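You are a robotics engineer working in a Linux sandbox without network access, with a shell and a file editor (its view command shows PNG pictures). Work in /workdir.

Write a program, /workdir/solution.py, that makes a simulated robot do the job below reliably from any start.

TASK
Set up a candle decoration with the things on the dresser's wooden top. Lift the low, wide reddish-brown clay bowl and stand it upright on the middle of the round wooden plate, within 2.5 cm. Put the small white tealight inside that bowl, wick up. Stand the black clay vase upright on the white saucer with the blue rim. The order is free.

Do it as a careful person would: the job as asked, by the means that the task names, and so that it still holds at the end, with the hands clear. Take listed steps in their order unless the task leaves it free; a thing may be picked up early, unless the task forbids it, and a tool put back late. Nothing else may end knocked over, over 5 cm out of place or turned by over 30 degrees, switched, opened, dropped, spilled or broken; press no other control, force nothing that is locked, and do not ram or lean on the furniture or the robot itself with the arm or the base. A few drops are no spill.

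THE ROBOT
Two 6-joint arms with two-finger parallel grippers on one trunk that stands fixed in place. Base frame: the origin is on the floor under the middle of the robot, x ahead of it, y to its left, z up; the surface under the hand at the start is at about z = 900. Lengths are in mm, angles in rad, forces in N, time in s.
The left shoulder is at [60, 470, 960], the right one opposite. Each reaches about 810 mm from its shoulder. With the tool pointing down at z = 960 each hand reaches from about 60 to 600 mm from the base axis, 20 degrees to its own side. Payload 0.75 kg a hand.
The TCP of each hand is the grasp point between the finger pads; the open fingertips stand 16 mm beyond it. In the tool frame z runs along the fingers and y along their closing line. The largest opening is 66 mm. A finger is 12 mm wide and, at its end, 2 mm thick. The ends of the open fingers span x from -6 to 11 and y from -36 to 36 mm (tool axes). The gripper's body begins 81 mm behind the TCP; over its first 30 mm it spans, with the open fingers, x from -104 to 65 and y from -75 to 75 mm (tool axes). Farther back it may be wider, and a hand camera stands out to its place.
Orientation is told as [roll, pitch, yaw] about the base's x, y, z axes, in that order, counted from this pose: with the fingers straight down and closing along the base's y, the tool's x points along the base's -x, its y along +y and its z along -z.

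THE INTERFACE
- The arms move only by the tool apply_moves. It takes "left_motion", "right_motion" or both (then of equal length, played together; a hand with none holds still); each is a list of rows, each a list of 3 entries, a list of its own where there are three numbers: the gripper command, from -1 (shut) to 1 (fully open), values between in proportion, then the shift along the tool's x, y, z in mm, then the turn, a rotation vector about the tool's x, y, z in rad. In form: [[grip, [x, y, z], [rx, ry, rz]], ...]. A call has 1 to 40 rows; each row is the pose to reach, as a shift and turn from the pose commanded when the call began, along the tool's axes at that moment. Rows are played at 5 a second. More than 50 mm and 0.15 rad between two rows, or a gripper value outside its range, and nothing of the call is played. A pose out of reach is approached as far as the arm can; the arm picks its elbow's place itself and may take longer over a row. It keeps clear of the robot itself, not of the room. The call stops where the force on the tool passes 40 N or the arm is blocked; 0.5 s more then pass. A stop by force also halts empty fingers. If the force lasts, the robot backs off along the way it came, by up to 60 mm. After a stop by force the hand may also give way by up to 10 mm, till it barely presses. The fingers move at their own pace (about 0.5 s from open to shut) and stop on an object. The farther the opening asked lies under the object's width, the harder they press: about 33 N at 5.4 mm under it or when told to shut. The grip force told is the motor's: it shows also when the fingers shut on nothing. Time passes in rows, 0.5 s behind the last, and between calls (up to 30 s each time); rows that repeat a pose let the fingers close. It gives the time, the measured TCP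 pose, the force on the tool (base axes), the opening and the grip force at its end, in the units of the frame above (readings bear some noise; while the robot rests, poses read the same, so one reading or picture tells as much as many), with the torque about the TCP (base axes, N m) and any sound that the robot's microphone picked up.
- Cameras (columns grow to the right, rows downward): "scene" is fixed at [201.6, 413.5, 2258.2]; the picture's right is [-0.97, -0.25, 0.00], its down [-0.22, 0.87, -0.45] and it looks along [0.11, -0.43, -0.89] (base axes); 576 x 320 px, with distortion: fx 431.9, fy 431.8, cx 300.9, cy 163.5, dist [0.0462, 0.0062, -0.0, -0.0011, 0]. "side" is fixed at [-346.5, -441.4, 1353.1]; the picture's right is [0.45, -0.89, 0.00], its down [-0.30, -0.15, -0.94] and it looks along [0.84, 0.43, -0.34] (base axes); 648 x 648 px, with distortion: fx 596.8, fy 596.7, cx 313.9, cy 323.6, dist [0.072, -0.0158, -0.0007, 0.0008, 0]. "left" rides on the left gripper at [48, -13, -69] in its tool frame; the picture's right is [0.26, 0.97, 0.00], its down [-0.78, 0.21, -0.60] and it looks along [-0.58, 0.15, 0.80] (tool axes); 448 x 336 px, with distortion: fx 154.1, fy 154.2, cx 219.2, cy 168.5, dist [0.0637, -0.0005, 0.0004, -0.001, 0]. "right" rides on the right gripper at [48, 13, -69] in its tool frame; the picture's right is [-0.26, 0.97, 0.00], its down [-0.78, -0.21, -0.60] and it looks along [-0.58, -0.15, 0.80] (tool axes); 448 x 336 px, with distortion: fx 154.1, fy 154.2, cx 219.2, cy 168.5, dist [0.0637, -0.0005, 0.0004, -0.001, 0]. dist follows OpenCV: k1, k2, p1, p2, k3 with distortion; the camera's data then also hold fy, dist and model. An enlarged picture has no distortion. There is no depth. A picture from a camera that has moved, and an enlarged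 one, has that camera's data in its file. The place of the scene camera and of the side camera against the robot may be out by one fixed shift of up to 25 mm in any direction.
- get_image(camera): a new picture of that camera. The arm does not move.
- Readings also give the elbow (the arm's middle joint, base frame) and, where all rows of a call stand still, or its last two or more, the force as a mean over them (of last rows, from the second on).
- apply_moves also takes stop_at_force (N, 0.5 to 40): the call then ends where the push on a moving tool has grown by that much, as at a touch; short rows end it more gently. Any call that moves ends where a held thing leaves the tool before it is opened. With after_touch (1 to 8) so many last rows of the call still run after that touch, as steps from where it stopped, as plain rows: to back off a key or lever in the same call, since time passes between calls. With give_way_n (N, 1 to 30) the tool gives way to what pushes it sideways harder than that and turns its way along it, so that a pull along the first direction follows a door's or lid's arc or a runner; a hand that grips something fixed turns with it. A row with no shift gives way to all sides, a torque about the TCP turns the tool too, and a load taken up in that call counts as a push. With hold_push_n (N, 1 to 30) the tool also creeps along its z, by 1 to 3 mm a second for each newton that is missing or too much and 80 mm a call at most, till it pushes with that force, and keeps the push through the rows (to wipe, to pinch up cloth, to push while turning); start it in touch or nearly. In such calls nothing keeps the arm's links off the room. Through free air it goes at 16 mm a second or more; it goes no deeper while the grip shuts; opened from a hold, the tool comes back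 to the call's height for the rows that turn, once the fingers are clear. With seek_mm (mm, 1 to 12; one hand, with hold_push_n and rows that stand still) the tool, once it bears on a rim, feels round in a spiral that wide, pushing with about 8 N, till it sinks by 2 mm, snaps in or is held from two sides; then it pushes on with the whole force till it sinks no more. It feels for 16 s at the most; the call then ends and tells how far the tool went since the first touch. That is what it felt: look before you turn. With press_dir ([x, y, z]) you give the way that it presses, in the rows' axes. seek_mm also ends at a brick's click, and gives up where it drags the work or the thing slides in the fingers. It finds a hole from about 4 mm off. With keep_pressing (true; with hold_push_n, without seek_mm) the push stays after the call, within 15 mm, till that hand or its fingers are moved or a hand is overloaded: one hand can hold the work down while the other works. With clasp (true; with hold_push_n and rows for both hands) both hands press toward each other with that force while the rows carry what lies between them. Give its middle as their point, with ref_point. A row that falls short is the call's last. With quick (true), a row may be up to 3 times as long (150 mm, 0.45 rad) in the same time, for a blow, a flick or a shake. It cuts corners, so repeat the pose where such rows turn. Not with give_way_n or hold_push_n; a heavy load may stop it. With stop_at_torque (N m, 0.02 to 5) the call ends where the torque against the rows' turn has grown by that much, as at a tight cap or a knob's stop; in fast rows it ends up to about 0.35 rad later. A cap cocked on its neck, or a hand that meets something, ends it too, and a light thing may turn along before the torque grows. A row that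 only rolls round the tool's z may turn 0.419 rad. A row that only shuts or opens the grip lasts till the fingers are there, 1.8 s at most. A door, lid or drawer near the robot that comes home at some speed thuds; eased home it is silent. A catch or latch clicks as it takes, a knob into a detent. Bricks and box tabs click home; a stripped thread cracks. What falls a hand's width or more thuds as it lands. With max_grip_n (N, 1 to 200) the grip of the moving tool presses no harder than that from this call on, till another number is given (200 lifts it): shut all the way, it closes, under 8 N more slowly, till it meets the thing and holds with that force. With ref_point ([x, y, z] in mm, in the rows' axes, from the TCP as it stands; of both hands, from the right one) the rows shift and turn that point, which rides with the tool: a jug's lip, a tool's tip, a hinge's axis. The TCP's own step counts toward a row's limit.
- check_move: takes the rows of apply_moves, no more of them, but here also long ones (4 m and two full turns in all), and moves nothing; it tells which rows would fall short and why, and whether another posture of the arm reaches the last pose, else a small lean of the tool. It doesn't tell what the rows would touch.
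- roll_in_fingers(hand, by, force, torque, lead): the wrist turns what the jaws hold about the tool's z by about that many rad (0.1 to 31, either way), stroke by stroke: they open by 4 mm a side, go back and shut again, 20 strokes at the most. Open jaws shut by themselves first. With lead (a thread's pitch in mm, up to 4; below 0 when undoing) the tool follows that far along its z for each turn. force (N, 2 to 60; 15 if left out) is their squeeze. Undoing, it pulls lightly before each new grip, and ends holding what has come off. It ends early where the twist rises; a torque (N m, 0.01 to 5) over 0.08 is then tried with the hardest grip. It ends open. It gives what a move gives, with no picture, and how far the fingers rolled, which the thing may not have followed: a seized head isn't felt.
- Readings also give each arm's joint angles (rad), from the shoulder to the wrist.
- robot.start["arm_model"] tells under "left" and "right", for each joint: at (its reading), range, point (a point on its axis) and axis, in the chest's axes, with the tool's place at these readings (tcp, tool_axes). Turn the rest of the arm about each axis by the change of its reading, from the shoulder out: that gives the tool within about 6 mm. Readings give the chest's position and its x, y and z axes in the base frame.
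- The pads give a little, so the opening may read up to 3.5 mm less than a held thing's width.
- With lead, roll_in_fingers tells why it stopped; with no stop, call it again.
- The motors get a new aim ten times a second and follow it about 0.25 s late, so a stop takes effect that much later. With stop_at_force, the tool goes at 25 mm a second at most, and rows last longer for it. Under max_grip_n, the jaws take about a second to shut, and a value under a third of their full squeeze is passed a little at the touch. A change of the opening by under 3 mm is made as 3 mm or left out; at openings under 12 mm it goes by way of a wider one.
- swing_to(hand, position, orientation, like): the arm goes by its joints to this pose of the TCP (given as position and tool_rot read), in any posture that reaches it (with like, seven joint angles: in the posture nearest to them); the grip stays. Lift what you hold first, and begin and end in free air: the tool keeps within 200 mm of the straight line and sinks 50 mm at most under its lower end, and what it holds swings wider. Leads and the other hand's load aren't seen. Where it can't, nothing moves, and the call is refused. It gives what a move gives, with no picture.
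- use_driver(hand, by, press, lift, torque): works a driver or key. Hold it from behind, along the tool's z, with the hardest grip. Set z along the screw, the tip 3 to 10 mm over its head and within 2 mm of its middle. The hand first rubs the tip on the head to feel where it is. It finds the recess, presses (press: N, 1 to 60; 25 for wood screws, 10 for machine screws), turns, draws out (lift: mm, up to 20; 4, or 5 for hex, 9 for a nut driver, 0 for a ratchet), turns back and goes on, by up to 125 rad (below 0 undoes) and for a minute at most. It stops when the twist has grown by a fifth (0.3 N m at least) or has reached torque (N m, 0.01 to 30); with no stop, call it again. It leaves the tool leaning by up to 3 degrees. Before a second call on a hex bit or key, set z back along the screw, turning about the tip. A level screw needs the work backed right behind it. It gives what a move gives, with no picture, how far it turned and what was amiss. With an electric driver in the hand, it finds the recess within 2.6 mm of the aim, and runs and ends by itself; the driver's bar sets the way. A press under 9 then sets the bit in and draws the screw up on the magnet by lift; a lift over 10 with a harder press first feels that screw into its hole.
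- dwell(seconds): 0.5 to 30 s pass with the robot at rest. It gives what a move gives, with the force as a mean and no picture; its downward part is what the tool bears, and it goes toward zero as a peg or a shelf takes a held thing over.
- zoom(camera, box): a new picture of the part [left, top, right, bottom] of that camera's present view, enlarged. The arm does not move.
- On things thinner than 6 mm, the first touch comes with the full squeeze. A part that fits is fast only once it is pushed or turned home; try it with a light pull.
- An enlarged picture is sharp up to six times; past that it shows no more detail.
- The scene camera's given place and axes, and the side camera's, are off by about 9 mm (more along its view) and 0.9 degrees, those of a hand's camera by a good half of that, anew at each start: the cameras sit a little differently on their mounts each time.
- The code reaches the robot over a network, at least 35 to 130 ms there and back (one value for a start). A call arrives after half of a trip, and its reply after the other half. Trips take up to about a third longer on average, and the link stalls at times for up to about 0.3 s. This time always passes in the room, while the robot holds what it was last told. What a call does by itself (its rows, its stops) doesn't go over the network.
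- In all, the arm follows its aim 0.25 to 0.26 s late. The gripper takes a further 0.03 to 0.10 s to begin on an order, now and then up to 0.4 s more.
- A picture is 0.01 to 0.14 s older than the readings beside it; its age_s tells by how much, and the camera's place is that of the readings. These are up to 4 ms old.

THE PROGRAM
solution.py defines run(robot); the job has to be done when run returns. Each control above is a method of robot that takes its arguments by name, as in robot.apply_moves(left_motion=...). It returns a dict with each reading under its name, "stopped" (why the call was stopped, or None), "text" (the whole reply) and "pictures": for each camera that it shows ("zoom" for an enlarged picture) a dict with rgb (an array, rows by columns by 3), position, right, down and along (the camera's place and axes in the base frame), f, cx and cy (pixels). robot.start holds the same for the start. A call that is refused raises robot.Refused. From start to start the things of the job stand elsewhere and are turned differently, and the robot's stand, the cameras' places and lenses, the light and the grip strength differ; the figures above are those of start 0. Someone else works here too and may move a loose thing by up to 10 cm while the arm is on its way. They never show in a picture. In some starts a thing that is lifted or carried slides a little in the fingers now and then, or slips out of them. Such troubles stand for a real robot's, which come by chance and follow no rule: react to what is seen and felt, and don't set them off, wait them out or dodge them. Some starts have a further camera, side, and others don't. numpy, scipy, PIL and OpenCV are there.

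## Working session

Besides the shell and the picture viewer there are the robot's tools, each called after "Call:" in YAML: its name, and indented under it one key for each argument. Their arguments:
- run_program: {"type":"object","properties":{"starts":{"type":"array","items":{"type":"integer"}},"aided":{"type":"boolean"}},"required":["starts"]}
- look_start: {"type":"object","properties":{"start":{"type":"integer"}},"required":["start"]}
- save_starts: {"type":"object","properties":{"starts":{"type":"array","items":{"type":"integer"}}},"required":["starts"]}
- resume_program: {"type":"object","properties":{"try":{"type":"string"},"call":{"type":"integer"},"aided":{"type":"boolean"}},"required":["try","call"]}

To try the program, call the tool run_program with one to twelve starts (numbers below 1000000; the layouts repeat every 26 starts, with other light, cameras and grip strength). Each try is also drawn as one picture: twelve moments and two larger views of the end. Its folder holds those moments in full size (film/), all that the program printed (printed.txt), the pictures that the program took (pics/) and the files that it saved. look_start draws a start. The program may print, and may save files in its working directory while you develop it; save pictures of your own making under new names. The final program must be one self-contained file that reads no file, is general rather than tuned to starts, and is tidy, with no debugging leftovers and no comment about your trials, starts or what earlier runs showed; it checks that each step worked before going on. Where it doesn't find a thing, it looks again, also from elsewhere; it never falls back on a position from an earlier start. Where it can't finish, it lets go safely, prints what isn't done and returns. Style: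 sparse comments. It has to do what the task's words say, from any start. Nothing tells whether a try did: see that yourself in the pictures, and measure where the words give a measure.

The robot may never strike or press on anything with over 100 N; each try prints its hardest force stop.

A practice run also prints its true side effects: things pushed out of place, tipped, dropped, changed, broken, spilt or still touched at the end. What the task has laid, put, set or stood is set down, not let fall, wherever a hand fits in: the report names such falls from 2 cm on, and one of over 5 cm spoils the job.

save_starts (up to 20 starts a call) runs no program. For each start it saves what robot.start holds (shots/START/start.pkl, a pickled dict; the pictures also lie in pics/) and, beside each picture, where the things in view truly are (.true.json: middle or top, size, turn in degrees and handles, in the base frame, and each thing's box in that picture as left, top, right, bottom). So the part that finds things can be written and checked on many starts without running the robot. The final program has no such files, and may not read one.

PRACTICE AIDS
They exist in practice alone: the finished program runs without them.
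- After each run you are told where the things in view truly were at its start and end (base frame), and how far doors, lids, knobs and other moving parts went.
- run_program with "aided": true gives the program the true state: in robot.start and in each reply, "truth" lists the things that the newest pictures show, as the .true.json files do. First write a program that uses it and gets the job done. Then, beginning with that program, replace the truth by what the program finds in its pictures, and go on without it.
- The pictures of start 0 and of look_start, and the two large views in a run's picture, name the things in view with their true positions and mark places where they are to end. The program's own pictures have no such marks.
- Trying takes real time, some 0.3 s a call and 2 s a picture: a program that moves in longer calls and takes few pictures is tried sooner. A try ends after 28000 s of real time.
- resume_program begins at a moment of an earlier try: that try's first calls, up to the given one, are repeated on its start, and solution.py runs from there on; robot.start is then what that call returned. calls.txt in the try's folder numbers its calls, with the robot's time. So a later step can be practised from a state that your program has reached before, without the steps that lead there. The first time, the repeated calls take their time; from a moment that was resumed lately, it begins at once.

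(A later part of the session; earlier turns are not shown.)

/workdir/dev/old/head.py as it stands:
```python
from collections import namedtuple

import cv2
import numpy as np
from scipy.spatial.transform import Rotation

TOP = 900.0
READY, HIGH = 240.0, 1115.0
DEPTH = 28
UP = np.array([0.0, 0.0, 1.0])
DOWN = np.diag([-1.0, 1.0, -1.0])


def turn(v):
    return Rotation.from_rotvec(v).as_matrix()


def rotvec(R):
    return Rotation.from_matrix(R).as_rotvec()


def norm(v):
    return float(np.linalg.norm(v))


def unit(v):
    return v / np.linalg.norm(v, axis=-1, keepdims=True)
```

```bash
cd /workdir && cat dev/head.py dev/vision.py
```

```text
"""Puts the tealight into the clay bowl, the bowl on the wooden plate and the vase on the saucer."""
from collections import Counter, namedtuple

import cv2
import numpy as np
from scipy.spatial.transform import Rotation

TOP = 900.0
UP = np.array([0.0, 0.0, 1.0])
UPRIGHT = np.eye(3)


class Setback(Exception):
    """A step has to be given up and begun anew."""


class Stop(Setback):
    """The robot has ended a move early."""


def turn(v):
    return Rotation.from_rotvec(v).as_matrix()


def rotvec(R):
    return Rotation.from_matrix(R).as_rotvec()


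def norm(v):
    return float(np.linalg.norm(v))


def unit(v):
    return v / np.linalg.norm(v, axis=-1, keepdims=True)


def apart(p, q):
    return norm((p - q)[:2])


def cuboid(p, half, height):
    return p + np.mgrid[-1:2:2, -1:2:2, 0:2].reshape(3, -1).T * [half, half, height]

class Shape:
    """A round thing: its (radius, height) profile, the colour steps at its outline and rings, its body colour.

    A colour step weighs the logarithms of red, green and blue so that inside less outside is 1 or more."""

    def __init__(self, profile, outline, rings, body):
        self.profile = np.array(profile, float)
        self.radius, self.height = self.profile.max(0)
        self.outline, self.rings, self.body = outline, rings, body

    def silhouette(self, eye, count):
        r, z = np.r_[[[0, 0]], self.profile, [[0, self.height]]].T
        lean = np.diff(r) / np.maximum(np.diff(z), 1e-6)
        graze = np.arccos(np.clip((r[:-1] + lean * (eye[2] - z[:-1])) / (norm(eye[:2]) + 1e-6), -1, 1))
        path = np.c_[np.repeat(r, 2)[1:-1], np.repeat(z, 2)[1:-1], np.repeat(graze, 2)]
        d, (r, z, a) = np.diff(path, axis=0), path.T
        rays = unit(np.c_[r * np.cos(a) - norm(eye[:2]), r * np.sin(a), z - eye[2]])
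        along_wall = norm(eye) * np.linalg.norm(np.diff(rays, axis=0), axis=1) * (a[1:] % np.pi > 0)
        lengths = np.where(d[:, 2] == 0, along_wall, r[1:] * abs(d[:, 2]))
        ends = np.cumsum(lengths)
        s = (np.arange(count // 2) + 0.5) * ends[-1] / (count // 2)
        i = np.searchsorted(ends, s)
        u = 1 - (ends[i] - s) / (lengths[i] + 1e-9)
        r, z, a = np.tile((path[i] + (u[:, None] + [[[0]], [[1e-3]]]) * d[i]).transpose(2, 0, 1), 2)
        a = np.arctan2(eye[1], eye[0]) + a * np.repeat([1, -1], len(s))
        X, ahead = np.stack([r * np.cos(a), r * np.sin(a), z], -1)
        T, ray = unit(ahead - X), unit(X - eye)
        N = unit(np.cross(ray, T))
        N *= np.sign(np.sum(N * (X - self.height / 2 * UP), 1))[:, None]
        Q = X[:, None] + ray[:, None] * np.arange(-150, 150, 3.0)[:, None]
        wall = np.interp(Q[..., 2], *self.profile.T[::-1], left=0, right=0)
        free = (np.hypot(Q[..., 0], Q[..., 1]) > wall - 0.5).all(1)
        return X[free], T[free], N[free]

    def edges(self, eye, count=100):
        """Edge points as seen from eye, with their tangents, outward directions and colour steps."""
        parts = [(*self.silhouette(eye, count), self.outline)] if self.outline else []
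        a = np.linspace(0, 2 * np.pi, count * 2 // 3 if self.outline else count, endpoint=False)
        out = np.c_[np.cos(a), np.sin(a), 0 * a]
        lip = self.profile[-1, 0] - 2.7
        for r, z, step in self.rings:
            X = r * out + z * UP
            at_top = X + (eye - X) * (self.height - z) / max(eye[2] - z, 1)
            behind_lip = np.hypot(*at_top.T[:2]) > lip
            X[behind_lip] = lip * out[behind_lip] + self.height * UP
            free = np.sum(out * unit(eye - X), 1) > (-0.45 if self.outline else -1)
            parts.append((X[free], np.cross(UP, out[free]), out[free], step))
        return [np.concatenate([np.broadcast_to(part[k], part[0].shape) for part in parts]) for k in range(4)]


def white(r, g, b):
    return (b > 0.6) & (b - r > 0.4) & (b - r < 1.35) & (b - g < 0.7)


def black(r, g, b):
    return (g < 0.55) & (b - r > 0.4) & (b - r < 1.45)


def clay(r, g, b):
    return (r - g > -0.25) & (0.65 * r - 1.65 * g + b > 0.05)


SHAPES = {
    "tealight": Shape([(19, 0), (19, 16)], (-0.4, 0, 1.3), [], white),
    "saucer": Shape([(40, 0), (62.6, 16)], (-1.2, 0, 1.8), [], white),
    "plate": Shape([(114, 0), (114, 16)], None, [(94.7, 16, (5, 0, 0)), (100.5, 16, (-5, 0, 0))], None),
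    "bowl": Shape([(34, 0), (50.5, 20.7), (53, 28.3), (51.9, 38.2), (46.5, 50.3), (52.2, 66.5)], (5, -13, 8),
                  [(41, 51, (-1, -1.5, 0))], clay),
    "vase": Shape([(27, 0), (45.5, 78), (25.3, 148), (31, 186)], (-2.5, 0, 1.5), [], black),
}
SHADED_TEALIGHT = Shape(SHAPES["tealight"].profile, (-2, 7, -4), [], None)


class Sighting:
    """A thing's foot and axes, how much of its edge lies in the picture, and how much of that fits."""

    def __init__(self, place, axes=UPRIGHT, shown=1.0, fitting=1.0):
        self.place, self.axes, self.shown, self.fitting = place, axes, shown, fitting
        self.score = fitting * shown / (0.6 * shown + 0.4)
        self.lean = norm(axes[:2, 2])

    def at(self, height):
        return self.place + height * self.axes[:, 2]


class View:
    """One picture with its camera. Its colours are logarithms, counted from those of the wood."""

    def __init__(self, picture):
        self.eye = np.array(picture["position"], float)
        self.axes = np.array([picture[k] for k in ("right", "down", "along")], float).T
        self.f = np.array([picture["f"], picture.get("fy", picture["f"])])
        self.centre = np.array([picture["cx"], picture["cy"]])
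        self.dist = picture.get("dist", [0] * 5)
        logs = np.log(cv2.GaussianBlur(np.float32(picture["rgb"]), (0, 0), 0.7) + 10)
        wood = (logs[..., 0] - logs[..., 1] > 0.3) & (logs[..., 1] - logs[..., 2] > 0.15)
        self.size = np.array(logs.shape[1::-1])
        self.logs = logs - np.median(logs[wood] if wood.any() else logs[0], 0)

    def project(self, X):
        c = (X - self.eye) @ self.axes
        depth = np.maximum(c[..., 2], 0.2 * np.hypot(c[..., 0], c[..., 1]) + 1e-6)
        x, y = c[..., 0] / depth, c[..., 1] / depth
        k1, k2, p1, p2, _ = self.dist
        r2 = np.minimum(x * x + y * y, 3.5)
        gain = 1 + r2 * (k1 + k2 * r2) + 2 * (p1 * y + p2 * x)
        return np.stack([x * gain + p2 * r2, y * gain + p1 * r2], -1) * self.f + self.centre

    def hide(self, X):
        cv2.fillConvexPoly(self.logs, cv2.convexHull(np.int32(np.round(self.project(X)))), (np.nan,) * 3)

    def hide_thing(self, shape, seen):
        X, _, N = shape.silhouette((self.eye - seen.place) @ seen.axes, 60)
        self.hide(seen.place + (X + N) @ seen.axes.T)

    def sample(self, X):
        return cv2.remap(self.logs, np.float32(self.project(X)), None, cv2.INTER_LINEAR, borderValue=(np.nan,) * 3)

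    def box(self, X):
        """The part of the picture to enlarge so as to show the points X."""
        uv = np.clip(self.project(X), 0, self.size)
        half = self.size * np.clip((np.ptp(uv, axis=0) / self.size).max(), 0.2, 1) / 2
        middle = np.clip((uv.min(0) + uv.max(0)) / 2, half, self.size - half)
        return [int(round(v)) for v in np.r_[middle - half, middle + half]]

    def pixel(self, p):
        return norm(p - self.eye) / self.f[0]

    def search(self, shape, near, span):
        """The likeliest few places for the foot of shape, up to span from near along each axis."""
        grid = [step * np.arange(-(half // step), half // step + 1) for half, step in zip(span, (4, 4, 12))]
        places = near + np.reshape(np.meshgrid(*grid), (3, -1)).T
        places = places[np.linalg.norm(places + shape.height * UP - self.eye, axis=1) > shape.radius + 30]
        eyes = self.eye - places
        away, bearing = np.hypot(*eyes.T[:2]), np.arctan2(eyes[:, 1], eyes[:, 0])
        group = np.round(np.arctan2(eyes[:, 2], away) / 0.06)
        scores = np.zeros(len(places))
        for g in np.unique(group):
            k = np.flatnonzero(group == g)
            X, _, N, W = shape.edges(np.array([away[k].mean(), 0, eyes[k, 2].mean()]), 28)
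            reach = max(3.2, self.pixel(places[k[0]]))
            for part in np.array_split(k, len(k) // 2000 + 1):
                spin = turn(np.outer(-bearing[part], UP))
                inside, outside = (self.sample(places[part, None] + (X + s * N) @ spin) for s in (-reach, reach))
                gain = np.clip(np.einsum("ijk,jk->ij", inside - outside, W), -1, 1)
                scores[part] = np.nansum(gain, 1) / (0.6 * np.isfinite(gain).sum(1) + 0.4 * len(X))
        best = []
        for _ in range(4):
            best.append(places[scores.argmax()])
            scores[np.hypot(*(places - best[-1]).T[:2]) < 25] = -1
        return best

    def align(self, edges, place, axes, slack, reach):
        """Shifts and turns a model, each way by about its slack at most, till its edges lie on the picture's."""
        pixel, change, prior = self.pixel(place), np.zeros(6), np.diag(4 / np.square(slack))
        pace = 0.3 * max(pixel, 0.8)
        kernel = np.clip(np.arange(6, -7, -1) / 3, -1, 1) / 5
        for width in reach * np.array([1, 0.7, 0.5, 0.35, 0.25, 0.25]) + pixel:
            p, R = place + change[:3], turn(change[3:]) @ axes
            *model, W = edges((self.eye - p) @ R)
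            X, T, N = (A @ R.T for A in model)
            if len(X) < 8:
                return Sighting(place, axes, 0.0, 0.0)
            s = pace * np.arange(-6 - width // pace, 7 + width // pace)
            across = (p + X)[:, None] + s[:, None] * N[:, None]
            line = np.einsum("ijk,ik->ij", sum(self.sample(across + t * pace * T[:, None]) for t in (-4, 0, 4)) / 3, W)
            step = np.lib.stride_tricks.sliding_window_view(line, len(kernel), 1) @ kernel
            shown = np.isfinite(step).all(1)
            step, s = np.nan_to_num(step), s[6:-6]
            strength = step.max(1) * shown
            peak = np.maximum(step - 0.7 * strength[:, None], 0) * (abs(s - s[step.argmax(1), None]) < 6 * pace)
            offset = peak @ s / (peak.sum(1) + 1e-9)
            trust = np.clip((strength - 0.3) / 0.4, 0, 1)
            m = unit(np.cross(p + X + offset[:, None] * N - self.eye, T))
            J, miss = np.c_[m, np.cross(X, m)], offset * np.sum(m * N, 1)
            sigma, move = max(width / 4, 0.5), np.zeros(6)
            for _ in range(5):
                w = trust / (sigma ** 2 + (miss - J @ move) ** 2 / 2)
                move = np.linalg.solve(J.T @ (w[:, None] * J) + prior, J.T @ (w * miss) - prior @ change)
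            change += move
        fits = trust * (abs(miss - J @ move) < 1.2 + 0.4 * pixel)
        self.debug = p + X, fits, shown
        kinds = np.unique(W[:, 0], return_inverse=True)[1]
        shares = np.bincount(kinds, fits + 0.02 * fits.sum() / max(shown.sum(), 1)) / np.bincount(kinds, shown + 0.02)
        return Sighting(place + change[:3], turn(change[3:]) @ axes, shown.mean(), shares.prod() ** (1 / len(shares)))

    def fit(self, shape, place, axes=UPRIGHT, reach=9.0, rise=25.0, lean=0.1):
        seen = self.align(shape.edges, place, axes, [30, 30, rise, lean, lean, 1e-4], min(reach, shape.radius / 3))
        if shape.body:
            middle = shape.height / 2 * UP
            X = shape.silhouette((self.eye - seen.place) @ seen.axes, 60)[0] - middle
            colours = self.sample(seen.place + (middle + np.multiply.outer([0.3, 0.55, 0.8], X)) @ seen.axes.T)
            seen.score *= min(1.4 * shape.body(*colours.T).sum() / max(np.isfinite(colours[..., 0]).sum(), 1), 1)
        seen.debug = self.debug
        return seen

    def find(self, shape, near, span, axes=UPRIGHT, **slack):
        fits = [self.fit(shape, p, axes, reach, **slack) for p in [near] + self.search(shape, near, span) for reach in (9, 3)]
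        for seen in fits:
            seen.score *= abs(seen.place[2] - near[2]) < span[2] + 30
        return max(fits, key=lambda seen: seen.score)


def finger(sign, gap):
    """Corners of one finger's cross-sections, along the tool's axes from the place between the tips."""
    sections = [(0, -4.8, 4.8, 0.2, 2), (-46, -21.7, 14.2, 4.7, 21.3), (-62, -29.5, 20.5, 6, 27), (-80, -29.5, 20.5, 0, 30)]
    return np.array([[(x, sign * (gap / 2 + y), z) for x, y in ((x0, y0), (x1, y0), (x1, y1), (x0, y1))]
                     for z, x0, x1, y0, y1 in sections])


def finger_edges(eye, gap):
    parts = []
    for sign in (-1, 1):
        tip, root = finger(sign, gap)[:2]
        for a, b in [*zip(tip, 0.2 * tip + 0.8 * root), *zip(tip, np.roll(tip, 1, 0))]:
            n = unit(np.cross(a - eye, b - a))
            sides = (np.r_[tip, root] - a) @ n
            if sides.min() > -0.05 or sides.max() < 0.05:
                for u in np.arange(0.7, norm(b - a), 1.8):
                    parts.append((a + u * unit(b - a), unit(b - a), -n * np.sign(sides.sum()), (-2.5, 0, 2)))
    return np.array(parts, float).transpose(1, 0, 2)


def find_fingers(view, pos, rot, gap):
    """Where the picture shows the fingertips, near the pose that the arm reads."""
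    X, _, N, W = finger_edges((view.eye - pos) @ rot, gap)
    shifts = np.mgrid[-14:15:2, -14:15:2, -14:15:2].reshape(3, -1).T
    inside, outside = (view.sample(pos + (shifts[:, None] + X + s * N) @ rot.T) for s in (-1.2, 1.2))
    scores = np.clip(np.nan_to_num((inside - outside) @ W[0]), -1, 1).mean(1) - 2e-4 * (shifts ** 2).sum(1)
    start = pos + rot @ shifts[scores.argmax()]
    return view.align(lambda eye: finger_edges(eye, gap), start, rot, [8, 8, 8, 1e-3, 1e-3, 1e-3], 2.0)
```

```bash
cd /workdir && cat dev/motion.py
```

```text
class Arm:
    """One arm. Its poses are the place between the fingertips, a tilt away from the shoulder, and a roll.

    The motors' readings are off by a skew of the tool and by a height, which the camera's sightings make good."""

    DOWN = np.diag([-1.0, 1.0, -1.0])
    TIPS = np.array([3.5, 0.0, 16.0])
    CRANK = np.arctan(0.2) * np.array([0, 1, -1, 0, 0, 0])
    ENDS = np.array([3.0, 3.0, 3.0, 3.0, 2.15, 3.0])
    STRETCH, WIDE, READY, HIGH = 575.0, 66.0, 220.0, TOP + 225
    CABINET, CEILING, MOST_SKEW = 400.0, TOP + 315, 0.2

    def __init__(self, robot, side):
        self.robot, self.side = robot, side
        self.outward = 1 if side == "left" else -1
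        model = robot.start["arm_model"][side]
        chain = np.array([model["point"][i] for i in (1, 3, 5)] + [model["tcp"]])
        self.shoulder = chain[0] + robot.start["chest position"]
        self.upper, self.fore, hand = np.linalg.norm(np.diff(chain, axis=0), axis=1)
        self.hand = self.TIPS + hand * UP
        self.skew, self.raised = UPRIGHT, 0.0
        self.signs = np.array([-self.outward, 1, 1, -self.outward, 1, -self.outward])
        self.learnt, self.bent = np.zeros((3, 6)), 0.95
        self.grip, self.load, self.parked = 1.0, None, False
        self.read(robot.start)
        self.view = View(robot.start["pictures"][side])
        self.mount = (self.view.eye - self.tips) @ self.rot, self.rot.T @ self.view.axes
        self.mount_score = 0.0
        self.settle()

    def read(self, reply):
        self.reply = reply
        rot = Rotation.from_euler("xyz", reply[f"{self.side}_tool_rot"]).as_matrix() @ self.DOWN
        self.tips = reply[f"{self.side}_position"] + rot @ self.TIPS + self.raised * UP
        self.rot = rot @ self.skew
        self.q = self.signs * np.delete(reply[f"{self.side}_joint angles"], 2) + self.CRANK
        self.gap = float(reply[f"{self.side}_finger_gap"])

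    def settle(self):
        """Commands the posture that the arm is in, so that the commanded pose is known."""
        p, R = self.commanded = self.pose(self.q + self.lead(self.q, 0))
        angles = Rotation.from_matrix(R @ self.DOWN).as_euler("xyz")
        try:
            self.read(self.robot.swing_to(hand=self.side, position=p.tolist(), orientation=angles.tolist(),
                                          like=list(self.reply[f"{self.side}_joint angles"])))
        except self.robot.Refused:
            self.commanded = self.pose(self.q)
        if self.reply["stopped"]:
            self.commanded = self.pose(self.q)
        self.aim, self.tilt = self.tips, float(np.arcsin(self.rot[:, 2] @ self.heading(self.tips)))
        M = self.frame(self.tips, self.tilt, 0).T @ self.rot
        self.roll = float(np.arctan2(M[1, 0], M[0, 0]))

    def level(self, seen, height):
        """Corrects the readings so that what was seen stands upright at this height, unless it truly leans."""
        skew = self.skew @ self.rot.T @ seen.axes.T @ self.rot
        if norm(rotvec(skew)) > self.MOST_SKEW:
            return seen
        place = self.tips + (seen.place - self.tips) @ seen.axes
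        self.skew, self.raised = skew, self.raised + height - place[2]
        self.aim = self.aim + (height - place[2]) * UP
        self.read(self.reply)
        return Sighting(np.r_[place[:2], height])

    def held(self):
        return Sighting(self.tips + self.rot @ self.load.foot, self.rot @ self.load.axes)

    def distance(self, p):
        return apart(p, self.shoulder)

    def heading(self, p):
        return unit((p[:3] - self.shoulder) * [1, 1, 0])

    def toward(self, p, distance, z):
        return np.r_[(self.shoulder + distance * self.heading(p))[:2], z]

    def frame(self, p, tilt, roll):
        h = self.heading(p)
        angles = np.broadcast_arrays(np.arctan2(h[1], h[0]), np.pi - tilt, roll)
        return Rotation.from_euler("ZYZ", np.stack(angles, -1)).as_matrix()

    def wrist(self, p, R):
        return p - self.raised * UP - R @ self.skew.T @ self.hand - self.shoulder

    def least_tilt(self, p, tilt, roll):
        tilts = np.linspace(tilt, max(tilt, 1.0), 60)
        spare = self.STRETCH - np.linalg.norm(self.wrist(p, self.frame(p, tilts, roll)), axis=1)
        k = max(np.minimum(spare, 0).argmax(), 1)
        return tilt if spare[0] >= 0 else np.interp(0, spare[k - 1:k + 1], tilts[k - 1:k + 1])

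    def attitude(self, p, tilt, roll):
        return self.frame(p, self.least_tilt(p, tilt, roll), roll)

    def joints(self, p, R):
        w, a, b = self.wrist(p, R), self.upper, self.fore
        elbow = np.arccos(np.clip((w @ w - a * a - b * b) / (2 * a * b), -1, 0.99))
        lift = np.arctan2(norm(w[:2]), w[2]) - np.arctan2(b * np.sin(elbow), a + b * np.cos(elbow))
        waist = np.arctan2(w[1], w[0])
        wrist = Rotation.from_euler("ZY", [waist, lift + elbow]).as_matrix().T @ R @ self.skew.T
        return np.r_[waist, lift, elbow, Rotation.from_matrix(wrist).as_euler("ZYZ")]

    def pose(self, q):
        """The TCP's pose as the motors reckon it."""
        upper, fore = Rotation.from_euler("ZY", [[q[0], q[1]], [q[0], q[1] + q[2]]]).as_matrix()
        R = fore @ Rotation.from_euler("ZYZ", q[3:]).as_matrix()
        return self.shoulder + self.upper * upper[:, 2] + self.fore * fore[:, 2] + R @ (self.hand - self.TIPS), R

    def lead(self, q, way):
        """How far each joint's command must lie ahead of it to overcome friction, by the way (-1, 0, 1) it turns."""
        upper, fore, hand = np.sin(np.cumsum(q[[1, 2, 4]])) * [self.upper, self.fore, self.hand[2]]
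        lever = upper + fore + 0.35 * hand
        back = 1e-3 * np.array([-2, -3 - 0.093 * lever, -13, 0, -5, 0]) + self.learnt[0]
        ahead = 1e-3 * np.array([2, 12 - 0.032 * lever, 3, 0, 3, 0]) + self.learnt[2]
        weight = 1.3e-5 * (self.load is not None and self.load.name != "tealight")
        sag = weight * np.array([0, upper + fore + hand, fore + hand, 0, hand, 0])
        return (back + ahead + way * np.maximum(ahead - back, 0)) / 2 - sag

    def play(self, rows):
        """Plays rows of (grip, joint commands)."""
        poses, grips = [self.commanded], []
        for grip, q in rows:
            (p0, R0), (p, R) = poses[-1], self.pose(np.minimum(q, self.ENDS))
            spin = rotvec(R0.T @ R)
            n = int(max(norm(p - p0) / 48, norm(spin) / 0.145)) + 1
            poses += [(p0 + (p - p0) * k / n, R0 @ turn(spin * k / n)) for k in range(1, n + 1)]
            grips += [float(grip)] * n
        self.parked = False
        for i in range(0, len(grips), 40):
            (p0, R0), *part = poses[i:i + 41]
            motion = [[g, ((p - p0) @ R0).tolist(), rotvec(R0.T @ R).tolist()] for g, (p, R) in zip(grips[i:], part)]
            self.read(self.robot.apply_moves(**{f"{self.side}_motion": motion}))
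            if self.reply["stopped"] or "short" in self.reply["text"]:
                why = self.reply["stopped"] or "out of reach"
                self.settle()
                raise Stop(f"the {self.side} arm was held up: {why}")
            self.commanded = part[-1]

    def stairs(self, qs, step):
        """The postures along qs, each with the one of shoulder and elbow that may rest.

        In a stretched arm, friction reads as a great force when shoulder and elbow turn against each other.
        There they take turns, the one that lifts going first."""
        last = qs[0]
        for k, q in enumerate(qs[1:], 2):
            d = q - last
            steps = self.STRETCH * max(abs(d[1]), abs(d[2]) / 2) / step
            if d[1] * d[2] >= 0 or min(abs(d[1:3])) < 5e-4 or min(q[2], last[2]) > self.bent:
                yield q, 1 + (abs(d[1]) > abs(d[2]))
            elif steps < 0.7 and k < len(qs):
                continue
            else:
                n, order = int(steps + 0.7) or 1, [1, 2] if d[1] < 0 else [2, 1]
                for i in range(4 * n):
                    share = np.full(6, (i + 1) / 4 / n)
                    share[order] = (i // 4 + 1) / n, (i + 2) // 4 / n
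                    stair = last + share * d
                    stair[4] += (share[0] - share[1:3]) @ d[1:3]
                    yield stair, order[i % 4 < 2]
            last = q

    def move(self, goal, pace):
        start = np.r_[self.aim, self.tilt, self.roll]
        swing = norm([norm(self.heading(start) - self.heading(goal)), *(goal - start)[3:]])
        n = int(1.4 * max(norm((goal - start)[:3]), swing / 0.004) / pace) + 1
        shares = np.sin(np.pi / 2 * np.arange(n + 1) / n) ** 2
        path = start + np.outer(shares, goal - start)
        x, _, z = np.array([self.shoulder + self.wrist(s[:3], self.attitude(s[:3], *s[3:])) for s in path]).T
        too_high = z - self.CEILING - 1.5 * np.maximum(self.CABINET - x, 0)
        path[:, 2] -= np.maximum(too_high - max(too_high[0], too_high[-1], 0), 0)
        qs = np.array([self.joints(s[:3], self.attitude(s[:3], *s[3:])) for s in path])
        qs += np.outer(1 - shares, self.q - qs[0])
        last, way, rows = self.q, np.zeros(6), []
        for q, resting in self.stairs(qs, np.clip(2 * pace, 16, 32)):
            turning = abs(q - last) > 0.002
            way, last = np.where(turning, np.sign(q - last), way), np.where(turning, q, last)
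            driven = (np.arange(6) != resting) | (way[1] * way[2] >= 0) | (q[2] > self.bent)
            rows.append((self.grip, q + self.lead(q, way * driven)))
        self.aim, self.tilt, self.roll = goal[:3], goal[3], goal[4]
        self.play(rows)
        return way

    def go(self, p, tilt=None, roll=None, pace=32.0):
        """Moves in a straight line, at pace mm a row at most, and learns from what each joint misses."""
        goal = np.r_[p, self.tilt if tilt is None else tilt, self.roll if roll is None else roll]
        for attempt in range(3):
            try:
                way = self.move(goal, pace)
                break
            except Stop as stop:
                if "force" not in str(stop) or self.q[2] > 1.3 or attempt == 2:
                    raise
                self.bent += 0.15
        J = np.array([self.pose(self.q + 1e-4 * e)[0] - self.pose(self.q)[0] for e in np.eye(6)[:3]]) / 1e-4
        missed = np.linalg.solve(J @ J.T + 200 ** 2 * np.eye(3), J @ np.clip(self.aim - self.tips, -8, 8))
        self.learnt[:, :3] += (0.15 + 0.45 * (np.c_[[-1, 0, 1]] == way[:3])) * missed
        self.learnt = np.clip(self.learnt, -0.025, 0.025)

    def touch_down(self, lowest):
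        """Sinks by the shoulder alone, which keeps the friction steady, till the hand follows no more."""
        down = np.eye(6)[1]
        q, chances = self.q + self.lead(self.q, down), 4
        while chances and self.tips[2] > lowest:
            z, q = self.tips[2], q + 0.008 * down
            self.play([(self.grip, q)])
            chances = 1 if z - self.tips[2] > 0.0032 * self.distance(self.tips) else chances - 1
        self.aim = self.tips

    def fingers(self, gap, rows=2):
        """Opens or shuts the fingers; in rows small steps where they are wide enough to follow those."""
        gaps = [*np.linspace(max(self.gap, 14), np.clip(gap, 16, max(self.WIDE - 7, self.gap)), rows + 1)[1:], gap, gap]
        grips = np.clip(2 * np.array(gaps) / self.WIDE - 1, -1, 1)
        self.grip = grips[-1]
        self.play([(grip, self.q + self.lead(self.q, 0)) for grip in grips])

    def back_off(self, by, slant=0.0):
        along = turn(slant * np.cross(self.heading(self.tips), UP)) @ self.rot[:, 2]
        self.go(self.tips - by * along, pace=14)

    def draw_back(self):
        if self.distance(self.aim) > self.READY + 1 or self.aim[2] < self.HIGH - 1:
            self.go(self.toward(self.aim, min(self.READY, self.distance(self.aim)), self.HIGH))

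    def come_to(self, p, tilt, roll):
        """Goes to a pose by way of the free air in front of the dresser."""
        self.draw_back()
        self.go(self.toward(p, min(self.READY, self.distance(p)), self.HIGH), tilt, roll)
        self.go(p)

    def park(self):
        if self.parked:
            return
        self.draw_back()
        self.skew, self.raised = UPRIGHT, 0.0
        self.go(np.r_[self.shoulder[:2] + [130, 0], self.HIGH], 0, 0)
        if self.grip < 1:
            self.fingers(self.WIDE, rows=0)
        self.parked = True

    def place_camera(self, view):
        view.eye, view.axes = self.tips + self.rot @ self.mount[0], self.rot @ self.mount[1]
        return view

    def look(self, around=None):
        """A picture of the hand's camera, enlarged to the points around, with the fingers blanked out."""
        if around is None:
            picture = self.robot.get_image(camera=self.side)["pictures"][self.side]
        else:
            picture = self.robot.zoom(camera=self.side, box=self.place_camera(self.view).box(around))["pictures"]["zoom"]
        view = self.place_camera(View(picture))
        if around is None and self.gap > 55 and self.mount_score < 0.9:
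            self.calibrate(view)
        for sign in (-1, 1):
            corners = finger(sign, self.gap)
            corners += np.sign(corners - corners.mean(1, keepdims=True)) + 0.5 * UP
            view.hide(self.tips + corners.reshape(-1, 3) @ self.rot.T)
        return view

    def calibrate(self, view):
        """Takes the camera's place on the hand from where it sees the fingers."""
        seen = find_fingers(view, self.tips, self.rot, self.gap)
        if seen.score > max(self.mount_score + 0.02, 0.6):
            self.mount = (view.eye - seen.place) @ self.rot, self.mount[1]
            self.mount_score = seen.score
            self.place_camera(view)

    def body(self, p, tilt, roll, gap):
        """Points on the fingers, the gripper, its cameras and the forearm at a pose."""
        R = self.attitude(p, tilt, roll)
        fingers = np.r_[finger(1, gap), finger(-1, gap)]
        blocks = [np.mgrid[-33:28:30, -80:81:20, -127:-96:30], np.mgrid[-108:63:13, -25:26:25, -127:-96:30],
                  np.mgrid[42:63:20, -25:26:25, -96:-75:20], np.mgrid[-38:33:35, -35:36:35, -215:-135:25]]
        points = np.concatenate([fingers.reshape(-1, 3), (fingers[0::4] + fingers[1::4]).reshape(-1, 3) / 2]
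                                + [block.reshape(3, -1).T for block in blocks])
        q = self.joints(p, R)
        fore = turn(q[0] * UP) @ [np.sin(q[1] + q[2]), 0, np.cos(q[1] + q[2])]
        return np.r_[p + points @ R.T, p - R @ self.hand - np.outer(range(0, 300, 25), fore) - 35 * UP]
```

```bash
cd /workdir && cat dev/job.py
```

```text
GOALS = {"tealight": "bowl", "bowl": "plate", "vase": "saucer"}
FLOORS = {"bowl": 5.0, "plate": 16.0, "saucer": 4.0}
SURE = {"vase": 0.4, "bowl": 0.46, "saucer": 0.45, "plate": 0.45, "tealight": 0.72}
MIDDLE, EXTENT = np.array([495.0, -170.0, TOP]), np.array([225.0, 510.0, 0.0])
NECK, DEPTH, STRIDE = 57.0, 27.0, 35.0

# How each thing is held: the tips' offset along the heading and their height, the least tilt, how much flatter
# than that the hand comes in, the stops and the opening on the way in, the openings that show a hold, the height
# it is carried at, and how far from the shoulder it may be taken and put down.
Hold = namedtuple("Hold", "ahead height tilt slant stops opening widths lift take put")
HOLDS = {
    "tealight": Hold(0, 8.5, 0.0, 0.0, (110, 50, 0), 60, (30, 42), 95, 645, 605),
    "bowl": Hold(-44, 53, 0.38, 0.0, (105, 45, 0), 36, (1.5, 16), 38, 745, 745),
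    "vase": Hold(7, 143, 0.87, 0.38, (145, 95, 50, 0), 66, (36, 62), 24, 700, 700),
}
Load = namedtuple("Load", "name foot axes home")


class Job:
    def __init__(self, robot):
        self.robot = robot
        self.arms = [Arm(robot, "left"), Arm(robot, "right")]
        self.places, self.done, self.misses = {}, set(), Counter()
        self.scene, self.scene_shift = None, np.zeros(3)

    def other(self, arm):
        return self.arms[arm is self.arms[0]]

    def nearest(self, p):
        return min(self.arms, key=lambda arm: arm.distance(p))

    def floor(self, name, p):
        """The height at which a thing stands at p."""
        bases = [base for base in FLOORS if base != name and base in self.places and name in HOLDS]
        return TOP + sum(FLOORS[base] for base in bases if apart(p, self.places[base]) < SHAPES[base].radius - 10)

    def note(self, name, p):
        self.places[name] = np.r_[p[:2], self.floor(name, p)]
        if name == "bowl" and "tealight" in self.done:
            self.note("tealight", p)

    def from_above(self, points):
        box = View(self.robot.start["pictures"]["scene"]).box(points)
        view = View(self.robot.zoom(camera="scene", box=box)["pictures"]["zoom"])
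        view.eye += self.scene_shift
        return view

    def look_for(self, view, name, anywhere, span, **slack):
        """A thing in a picture, or None. Away from where it was last, it has to be seen more surely."""
        fits = []
        if name in self.places:
            fits.append((0.12, view.find(SHAPES[name], self.places[name], (40, 40, span), **slack)))
        if anywhere:
            fits.append((-0.1 * (name in self.done), view.find(SHAPES[name], MIDDLE + 4 * UP, EXTENT + span * UP, **slack)))
        favour, seen = max(fits, key=lambda fit: fit[0] + fit[1].score)
        return seen if favour + seen.score > SURE[name] + span / 480 else None

    def scan(self, view, found, span, **slack):
        """Adds to found what else a picture shows, and notes which things it shows at their goals."""
        shown = {}
        for name in SURE:
            seen = name not in shown and self.look_for(view, name, name not in found, span, **slack)
            if seen:
                shown[name] = seen.place
                if name == "bowl" and self.peek(view, seen):
                    shown["tealight"] = seen.place
                if name != "plate":
                    view.hide_thing(SHAPES[name], seen)
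        for name, goal in GOALS.items():
            if {name, goal} <= shown.keys() and not {name, goal} <= found:
                if apart(shown[name], shown[goal]) < 15:
                    self.done.add(name)
                elif apart(shown[name], shown[goal]) > 24:
                    self.done.discard(name)
        for name in [name for name in ("plate", "saucer", *GOALS) if name in shown and name not in found]:
            self.note(name, shown[name])
            found.add(name)

    def survey(self):
        """Finds the things anew: from above, and with the hands' cameras if one that is needed is still missing."""
        def missing():
            return {thing for name, goal in GOALS.items() if name not in self.done for thing in (name, goal)} - found

        found = set()
        for arm in self.arms:
            arm.park()
            if arm.mount_score < 0.9:
                arm.look()
        self.scene = self.from_above(MIDDLE + EXTENT * cuboid(0, 0.9, 0))
        self.scan(self.scene, found, 0, rise=6, lean=0.005)
        for y in (0, -300, 300):
            if len(found) < len(SHAPES):
                self.scan(self.from_above(cuboid(MIDDLE + [0, y, 0], 190, 0)), found, 0, rise=6, lean=0.005)
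        if "tealight" in missing() and "bowl" in found:
            arm = self.nearest(self.places["bowl"])
            arm.come_to(self.places["bowl"] + 130 * UP - 20 * arm.heading(self.places["bowl"]), 0, 0)
            self.scan(arm.look(), found, 24, lean=0.05)
            arm.park()
        for side, y in ((0, 150), (1, -100), (1, -450), (0, -100)):
            arm = self.arms[side]
            if missing():
                self.watch_from(arm, np.array([500.0, y, TOP]))
                self.scan(arm.look(), found, 24, lean=0.05)
                arm.park()
        for name in missing():
            self.places.pop(name, None)

    def spot(self, view, name, near, span, axes=UPRIGHT):
        """Finds a thing in a hand's picture. A flat thing, or one seen from above, shows little of its lean."""
        lean = 0.04 if name == "tealight" else 0.025 if name == "bowl" and apart(view.eye, near) < 90 else 0.1
        seen = view.find(SHAPES[name], near, (span, span, 36), axes, lean=lean)
        if seen.score < 0.85 * SURE[name]:
            raise Setback(f"the {name} is not where it was")
        return seen

    def sight(self, arm, view, name):
        """Finds a standing thing in a hand's picture, and levels that arm by it."""
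        seen = self.spot(view, name, self.places[name], 140)
        seen = arm.level(seen, self.floor(name, seen.place))
        arm.place_camera(view)
        shift = (seen.place - self.places[name]) * [1, 1, 0]
        if not self.scene_shift.any() and norm(shift) < 55:
            self.scene_shift = shift
            self.scene.eye += shift
            self.places = {thing: p + shift for thing, p in self.places.items()}
        self.note(name, seen.place)
        return seen

    def peek(self, view, bowl):
        """Whether the tealight is seen standing in the bowl."""
        seen = view.find(SHADED_TEALIGHT, bowl.at(FLOORS["bowl"]), (20, 20, 0), rise=3, lean=0.05)
        return seen.score > 0.55 and apart(seen.place, bowl.place) < 25

    def room(self, points, ignore):
        """The least distance from points to the other things."""
        least = 200.0
        for name, place in self.places.items():
            if name not in ignore:
                shape, (x, y, z) = SHAPES[name], (points - place).T
                beside = np.hypot(x, y) - np.interp(z, *shape.profile.T[::-1])
                least = min(least, np.maximum(beside, z - shape.height).min())
        return least

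    def free_spot(self, name, cost):
        """A bare place on the top to put a thing for a while."""
        radius = SHAPES[name].radius
        around = np.mgrid[-3:4, -3:4, 0:1].reshape(3, -1).T * (radius + 20) / 3

        def merit(p):
            r, g, b = self.scene.sample(p + around[None])[0].T
            bare = np.mean((abs(r - b) < 0.35) & (abs(g) < 0.7))
            return 2 * min(self.room(p + np.outer([10, 30, 70], UP), [name]) - radius, 60) + 80 * bare - cost(p)

        return max((np.array([x, y, TOP]) for x in np.arange(345 + radius, 500, 10) for y in range(-200, 201, 10)), key=merit)

    def grasp_pose(self, arm, name, place, roll, axes=UPRIGHT):
        hold = HOLDS[name]
        p = place + axes @ (hold.ahead * arm.heading(place) + (hold.height - 2.5 * min(self.misses[name], 2)) * UP)
        return p, arm.least_tilt(p, hold.tilt, roll)

    def choose_roll(self, arm, name, target):
        """The roll that keeps the hand clear of the other things, and its wide camera box toward the middle."""
        places, ignore = [self.places[name]], [name]
        if name == "bowl":
            places, ignore = places + [target], ignore + ["tealight", "plate"]
            rolls = {-arm.outward * np.pi / 2: 0, arm.outward * np.pi / 2: 15}
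        elif name == "tealight":
            most = min(np.pi / 2, 0.06 / (self.grasp_pose(arm, name, places[0], 0)[1] + 0.01))
            rolls = {roll: 4 * abs(roll) + 3 * abs(roll - arm.roll) for roll in np.linspace(-most, most, 13)}
        else:
            return 0.0

        def merit(roll):
            poses = [self.grasp_pose(arm, name, place, roll) for place in places]
            return min(25, *(self.room(arm.body(*pose, roll, HOLDS[name].opening), ignore) for pose in poses)) - rolls[roll]

        return max(rolls, key=merit)

    def take(self, arm, name, target):
        """Comes up to a thing by sight, grips it and lifts it."""
        hold, stop = HOLDS[name], 0
        self.other(arm).park()
        roll = self.choose_roll(arm, name, target)
        p, tilt = self.grasp_pose(arm, name, self.places[name], roll)
        along = arm.frame(p, tilt + hold.slant, roll)[:, 2]
        arm.come_to(p - hold.stops[0] * along, tilt, roll)
        for _ in range(10):
            seen = self.sight(arm, arm.look(), name)
            self.check_reach(arm, name, hold.take)
            if stop == 0:
                roll = self.choose_roll(arm, name, target)
                if abs(arm.gap - hold.opening) > 4:
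                    arm.fingers(hold.opening, rows=0)
            p, tilt = self.grasp_pose(arm, name, seen.place, roll, seen.axes)
            back, along = arm.tips - (hold.stops[0] - hold.stops[stop]) * along, arm.frame(p, tilt + hold.slant, roll)[:, 2]
            if norm(p - hold.stops[stop] * along - arm.tips) < 9 + hold.stops[stop] / 6 and abs(roll - arm.roll) < 0.4:
                stop += 1
            elif stop:
                arm.go(back, pace=14)
                stop = 0
            arm.go(p - hold.stops[stop] * along, tilt, roll, pace=20)
            if hold.stops[stop] == 0:
                break
        else:
            raise Setback(f"can't get the fingers round the {name}")
        for _ in range(2):
            if norm(p - arm.tips) > 3.5:
                arm.go(p, pace=10)
        arm.fingers(0, rows=5)
        # The bowl's lip settles flat between the fingers, however the hand is tilted.
        R = arm.frame(p, hold.tilt, roll) if name == "bowl" else arm.rot
        arm.load = Load(name, (seen.place - (p if name == "bowl" else arm.tips)) @ R, R.T @ seen.axes, self.places[name])
        self.done.discard(name)
        self.misses[name] += not self.holds(arm)
        self.check_hold(arm)
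        self.shift(arm, arm.tips + min(hold.lift + 4, 38) * UP, pace=10)

    def check_reach(self, arm, name, limit):
        place = self.places[name]
        if arm.distance(place) > limit + (55 if arm is self.nearest(place) else 20):
            raise Setback(f"the {name} is too far for the {arm.side} arm")

    def holds(self, arm):
        least, most = HOLDS[arm.load.name].widths
        return least < arm.gap < most

    def check_hold(self, arm):
        if not self.holds(arm):
            raise Setback(f"the {arm.load.name} is not in the fingers")

    def over(self, arm, place, lift):
        """Where the tips must be for the held thing to hang lift above a place."""
        p = arm.aim
        for _ in range(3):
            R = arm.attitude(p, arm.tilt, arm.roll)
            low_edge = SHAPES[arm.load.name].profile[0, 0] * norm((R @ arm.load.axes)[:2, 2])
            p = place + (lift + low_edge) * UP - R @ arm.load.foot
        return p

    def astride(self, p):
        """Whether the vase, stood at p, would have the saucer under it."""
        return apart(p, self.places["saucer"]) < SHAPES["saucer"].radius + SHAPES["vase"].profile[0, 0] + 5

    def shift(self, arm, p, **how):
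        """Moves the hand with its load. A vase that slides toward its wider mouth is stood down for a new grip."""
        gap = arm.gap
        arm.go(p, **how)
        self.check_hold(arm)
        if arm.load.name == "vase" and arm.gap > gap + 2 and not self.astride(arm.held().place):
            arm.go(arm.aim + 6 * UP, pace=8)
            self.set_down(arm, 6, 16)
            raise Setback("the vase slid in the fingers")

    def carry(self, arm, target):
        """Carries the held thing to above a place, round what stands in between.

        The vase goes in short strides, since it would tip if dragged, and stops short of the saucer."""
        name = arm.load.name
        start, end = (np.r_[p[:2], TOP + HOLDS[name].lift] for p in (arm.held().place, target))
        if start[2] > arm.held().place[2] + 10:
            self.shift(arm, self.over(arm, start, 0), pace=18)

        def room(via):
            path = np.r_[np.linspace(start, via, 12), np.linspace(via, end, 12)] - HOLDS[name].lift * UP
            ignore = [name, "tealight", "saucer"] + {"tealight": ["plate", "bowl"], "bowl": ["plate"], "vase": []}[name]
            return min(self.room(path, ignore) - SHAPES[name].radius, 20)

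        middle = (start + end) / 2
        via = max((middle - pull * arm.heading(middle) for pull in (0, 40, 80, 120)), key=room)
        corners = [start, via, end] if apart(via, middle) else [start, end]
        for a, b in zip(corners, corners[1:]):
            for p in np.linspace(a, b, int(apart(a, b) / STRIDE) * (name == "vase") + 2)[1:]:
                if name == "vase" and self.astride(target) and apart(p, target) < 110:
                    return
                self.shift(arm, self.over(arm, p, 0), roll=0 if name == "tealight" else None, pace=20)

    def set_down(self, arm, drop, doubt):
        """Lowers the hand by drop, give or take doubt, till the held thing bears. Then lets go."""
        rest = arm.tips[2] - drop
        if drop > doubt + 5:
            arm.go(np.r_[arm.aim[:2], rest + doubt], pace=10)
        arm.touch_down(rest - 2 * doubt)
        self.check_hold(arm)
        hold, arm.load = HOLDS[arm.load.name], None
        arm.fingers(hold.opening, rows=6)
        arm.back_off(80, hold.slant)

    def put_down(self, arm, place):
        name = arm.load.name
        self.carry(arm, place)
        self.note(name, place)
        self.set_down(arm, arm.tips[2] - self.over(arm, place, 0)[2], 12)
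        self.sight(arm, arm.look(), name)

    def put_in_bowl(self, arm):
        self.take(arm, "tealight", self.places["bowl"])
        arm.tilt = 0.0
        self.carry(arm, self.places["bowl"])
        above = 48
        for _ in range(8):
            view, held = arm.look(), arm.held()
            held = view.fit(SHAPES["tealight"], held.place, held.axes)
            view.hide_thing(SHAPES["tealight"], held)
            hangs = np.clip(arm.tips[2] - held.place[2], 5, 16)
            neck = self.sight(arm, view, "bowl").at(NECK)
            self.check_reach(arm, "bowl", HOLDS["tealight"].put - 10)
            along = arm.attitude(neck, 0, 0)[:, 2]
            aside = norm(np.cross(neck - arm.tips, along))
            if above < 0 and aside < 4:
                break
            if aside > 15:
                arm.back_off(max(48 - above, 1))
            above = 48 if aside > 15 else 26 if above > 26 or aside > 3 else -2
            arm.go(neck - above * along, pace=12)
            self.check_hold(arm)
        else:
            raise Setback("can't get the tealight over the bowl")
        arm.go(neck + min(DEPTH, NECK - FLOORS["bowl"] - hangs) * along, pace=7)
        arm.load = None
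        arm.fingers(arm.gap + 5.5, rows=3)
        arm.go(neck - 30 * along, pace=8)
        arm.fingers(arm.WIDE)
        view = arm.look()
        if not self.peek(view, self.sight(arm, view, "bowl")):
            raise Setback("the tealight is not in the bowl")
        self.note("tealight", self.places["bowl"])
        self.done.add("tealight")

    def watch_from(self, arm, p):
        """Brings a free hand to where its camera sees a place, short of the cabinet overhead."""
        distance = np.clip(arm.distance(p) - 270, 180, min(540, (390 - arm.shoulder[0]) / arm.heading(p)[0]))
        tilt = np.clip(np.arctan2(arm.distance(p) - distance + 85, 200) - 0.25, 0.5, 0.9)
        arm.come_to(arm.toward(p, distance, TOP + 200), tilt, 0)

    def watch(self, watcher, name, expected):
        """Sees a thing and its goal in one picture. Gives the thing, and the way from its foot to the goal's middle."""
        goal = GOALS[name]
        view = watcher.look(np.r_[cuboid(self.places[goal], 140, 0), cuboid(expected.place, 70, SHAPES[name].height + 30)])
        seen = self.spot(view, name, expected.place, 100, expected.axes)
        view.hide_thing(SHAPES[name], seen)
        eye, axes = view.eye, view.axes
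        middle = self.sight(watcher, view, goal).at(FLOORS[goal])
        levelling = view.axes @ axes.T
        seen = Sighting(view.eye + levelling @ (seen.place - eye), levelling @ seen.axes)
        return seen, middle - seen.place

    def stand(self, arm, name):
        """Stands the bowl or the vase on its goal, with the free hand's camera watching."""
        goal, watcher = GOALS[name], self.other(arm)
        self.take(arm, name, self.places[goal])
        self.carry(arm, self.places[goal])
        self.watch_from(watcher, self.places[goal])
        for attempt in range(16):
            seen, way = self.watch(watcher, name, arm.held())
            drop, aside = -way[2] - SHAPES[name].profile[0, 0] * seen.lean, apart(way, 0)
            if aside < 4 + attempt / 3 and drop < 38:
                break
            self.check_reach(arm, goal, HOLDS[name].put + 10)
            way[:2] *= min(1, STRIDE / aside) * (drop > SHAPES[goal].height - FLOORS[goal] + 6)
            self.shift(arm, arm.tips + np.r_[way[:2], 24 - drop], pace=14)
        else:
            raise Setback(f"can't get the {name} over the {goal}")
        self.note(name, self.places[goal])
        self.set_down(arm, drop, 12)
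        seen, way = self.watch(watcher, name, Sighting(self.places[name]))
        self.note(name, seen.place)
        if apart(way, 0) > 18 or seen.lean > 0.15:
            raise Setback(f"the {name} doesn't stand on the middle of the {goal}")
        self.done.add(name)

    def finish(self, name):
        lost = {name, GOALS[name]} - self.places.keys()
        if lost:
            raise Setback("can't find the " + " and the ".join(lost))
        for _ in range(4):
            if name not in self.done:
                self.bring(name)

    def bring(self, name):
        """One step toward getting a thing to its goal: all the way, or to where it is easier to go on from."""
        hold, place, goal = HOLDS[name], self.places[name], self.places[GOALS[name]]
        excess = {arm: max(arm.distance(place) - hold.take, arm.distance(goal) - hold.put) for arm in self.arms}
        arm, giver, taker = min(excess, key=excess.get), self.nearest(place), self.nearest(goal)
        if name == "tealight" and taker.distance(goal) > hold.put + 25:
            spot = self.free_spot("bowl", lambda p: 0.5 * max(taker.distance(p) - 540, 0) + 0.05 * apart(p, goal))
            self.take(taker, "bowl", spot)
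            self.put_down(taker, spot)
        elif excess[arm] > 0 and giver is not taker:
            spot = self.free_spot(name, lambda p: max(0, *(a.distance(p) - hold.take + 50 for a in self.arms))
                                  + 0.03 * apart(p, place))
            self.take(giver, name, spot)
            self.put_down(giver, spot)
        elif name == "tealight":
            self.put_in_bowl(arm)
        else:
            self.stand(arm, name)

    def attempt(self, step, *args):
        try:
            step(*args)
            return True
        except (Setback, self.robot.Refused) as setback:
            print(setback)
            return False

    def withdraw(self, arm):
        if arm.load and self.holds(arm):
            foot = arm.held().place
            self.set_down(arm, foot[2] - self.floor(arm.load.name, foot), 20)
        arm.load = None
        if arm.aim[2] < TOP + 190:
            arm.fingers(min(arm.gap + 5.5, arm.WIDE) if arm.gap > 20 else 30, rows=4)
            arm.back_off(60)
        arm.park()

    def recover(self):
        """Puts back what is still held, and takes the hands away from the things."""
        for arm in sorted(self.arms, key=lambda arm: arm.load is not None):
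            if arm.load and self.holds(arm):
                self.attempt(self.put_down, arm, arm.load.home)
            any(self.attempt(self.withdraw, arm) for _ in range(3))

    def work(self):
        """Goes on till a look at the whole finds nothing left that can be done."""
        tries = Counter()
        for _ in range(18):
            try:
                self.survey()
                to_do = [name for name in GOALS if name not in self.done and tries[name] < 5]
                if not to_do:
                    return
                for name in to_do:
                    tries[name] += 1
                    self.finish(name)
            except (Setback, self.robot.Refused) as setback:
                print(setback)
                self.recover()


def run(robot):
    job = Job(robot)
    try:
        job.work()
    except Exception as error:
        print(f"Giving up: {error!r}")
        job.recover()
    for name, goal in GOALS.items():
        if name not in job.done:
            print(f"Not done: the {name} is not {'in' if goal == 'bowl' else 'on'} the {goal}.")
```

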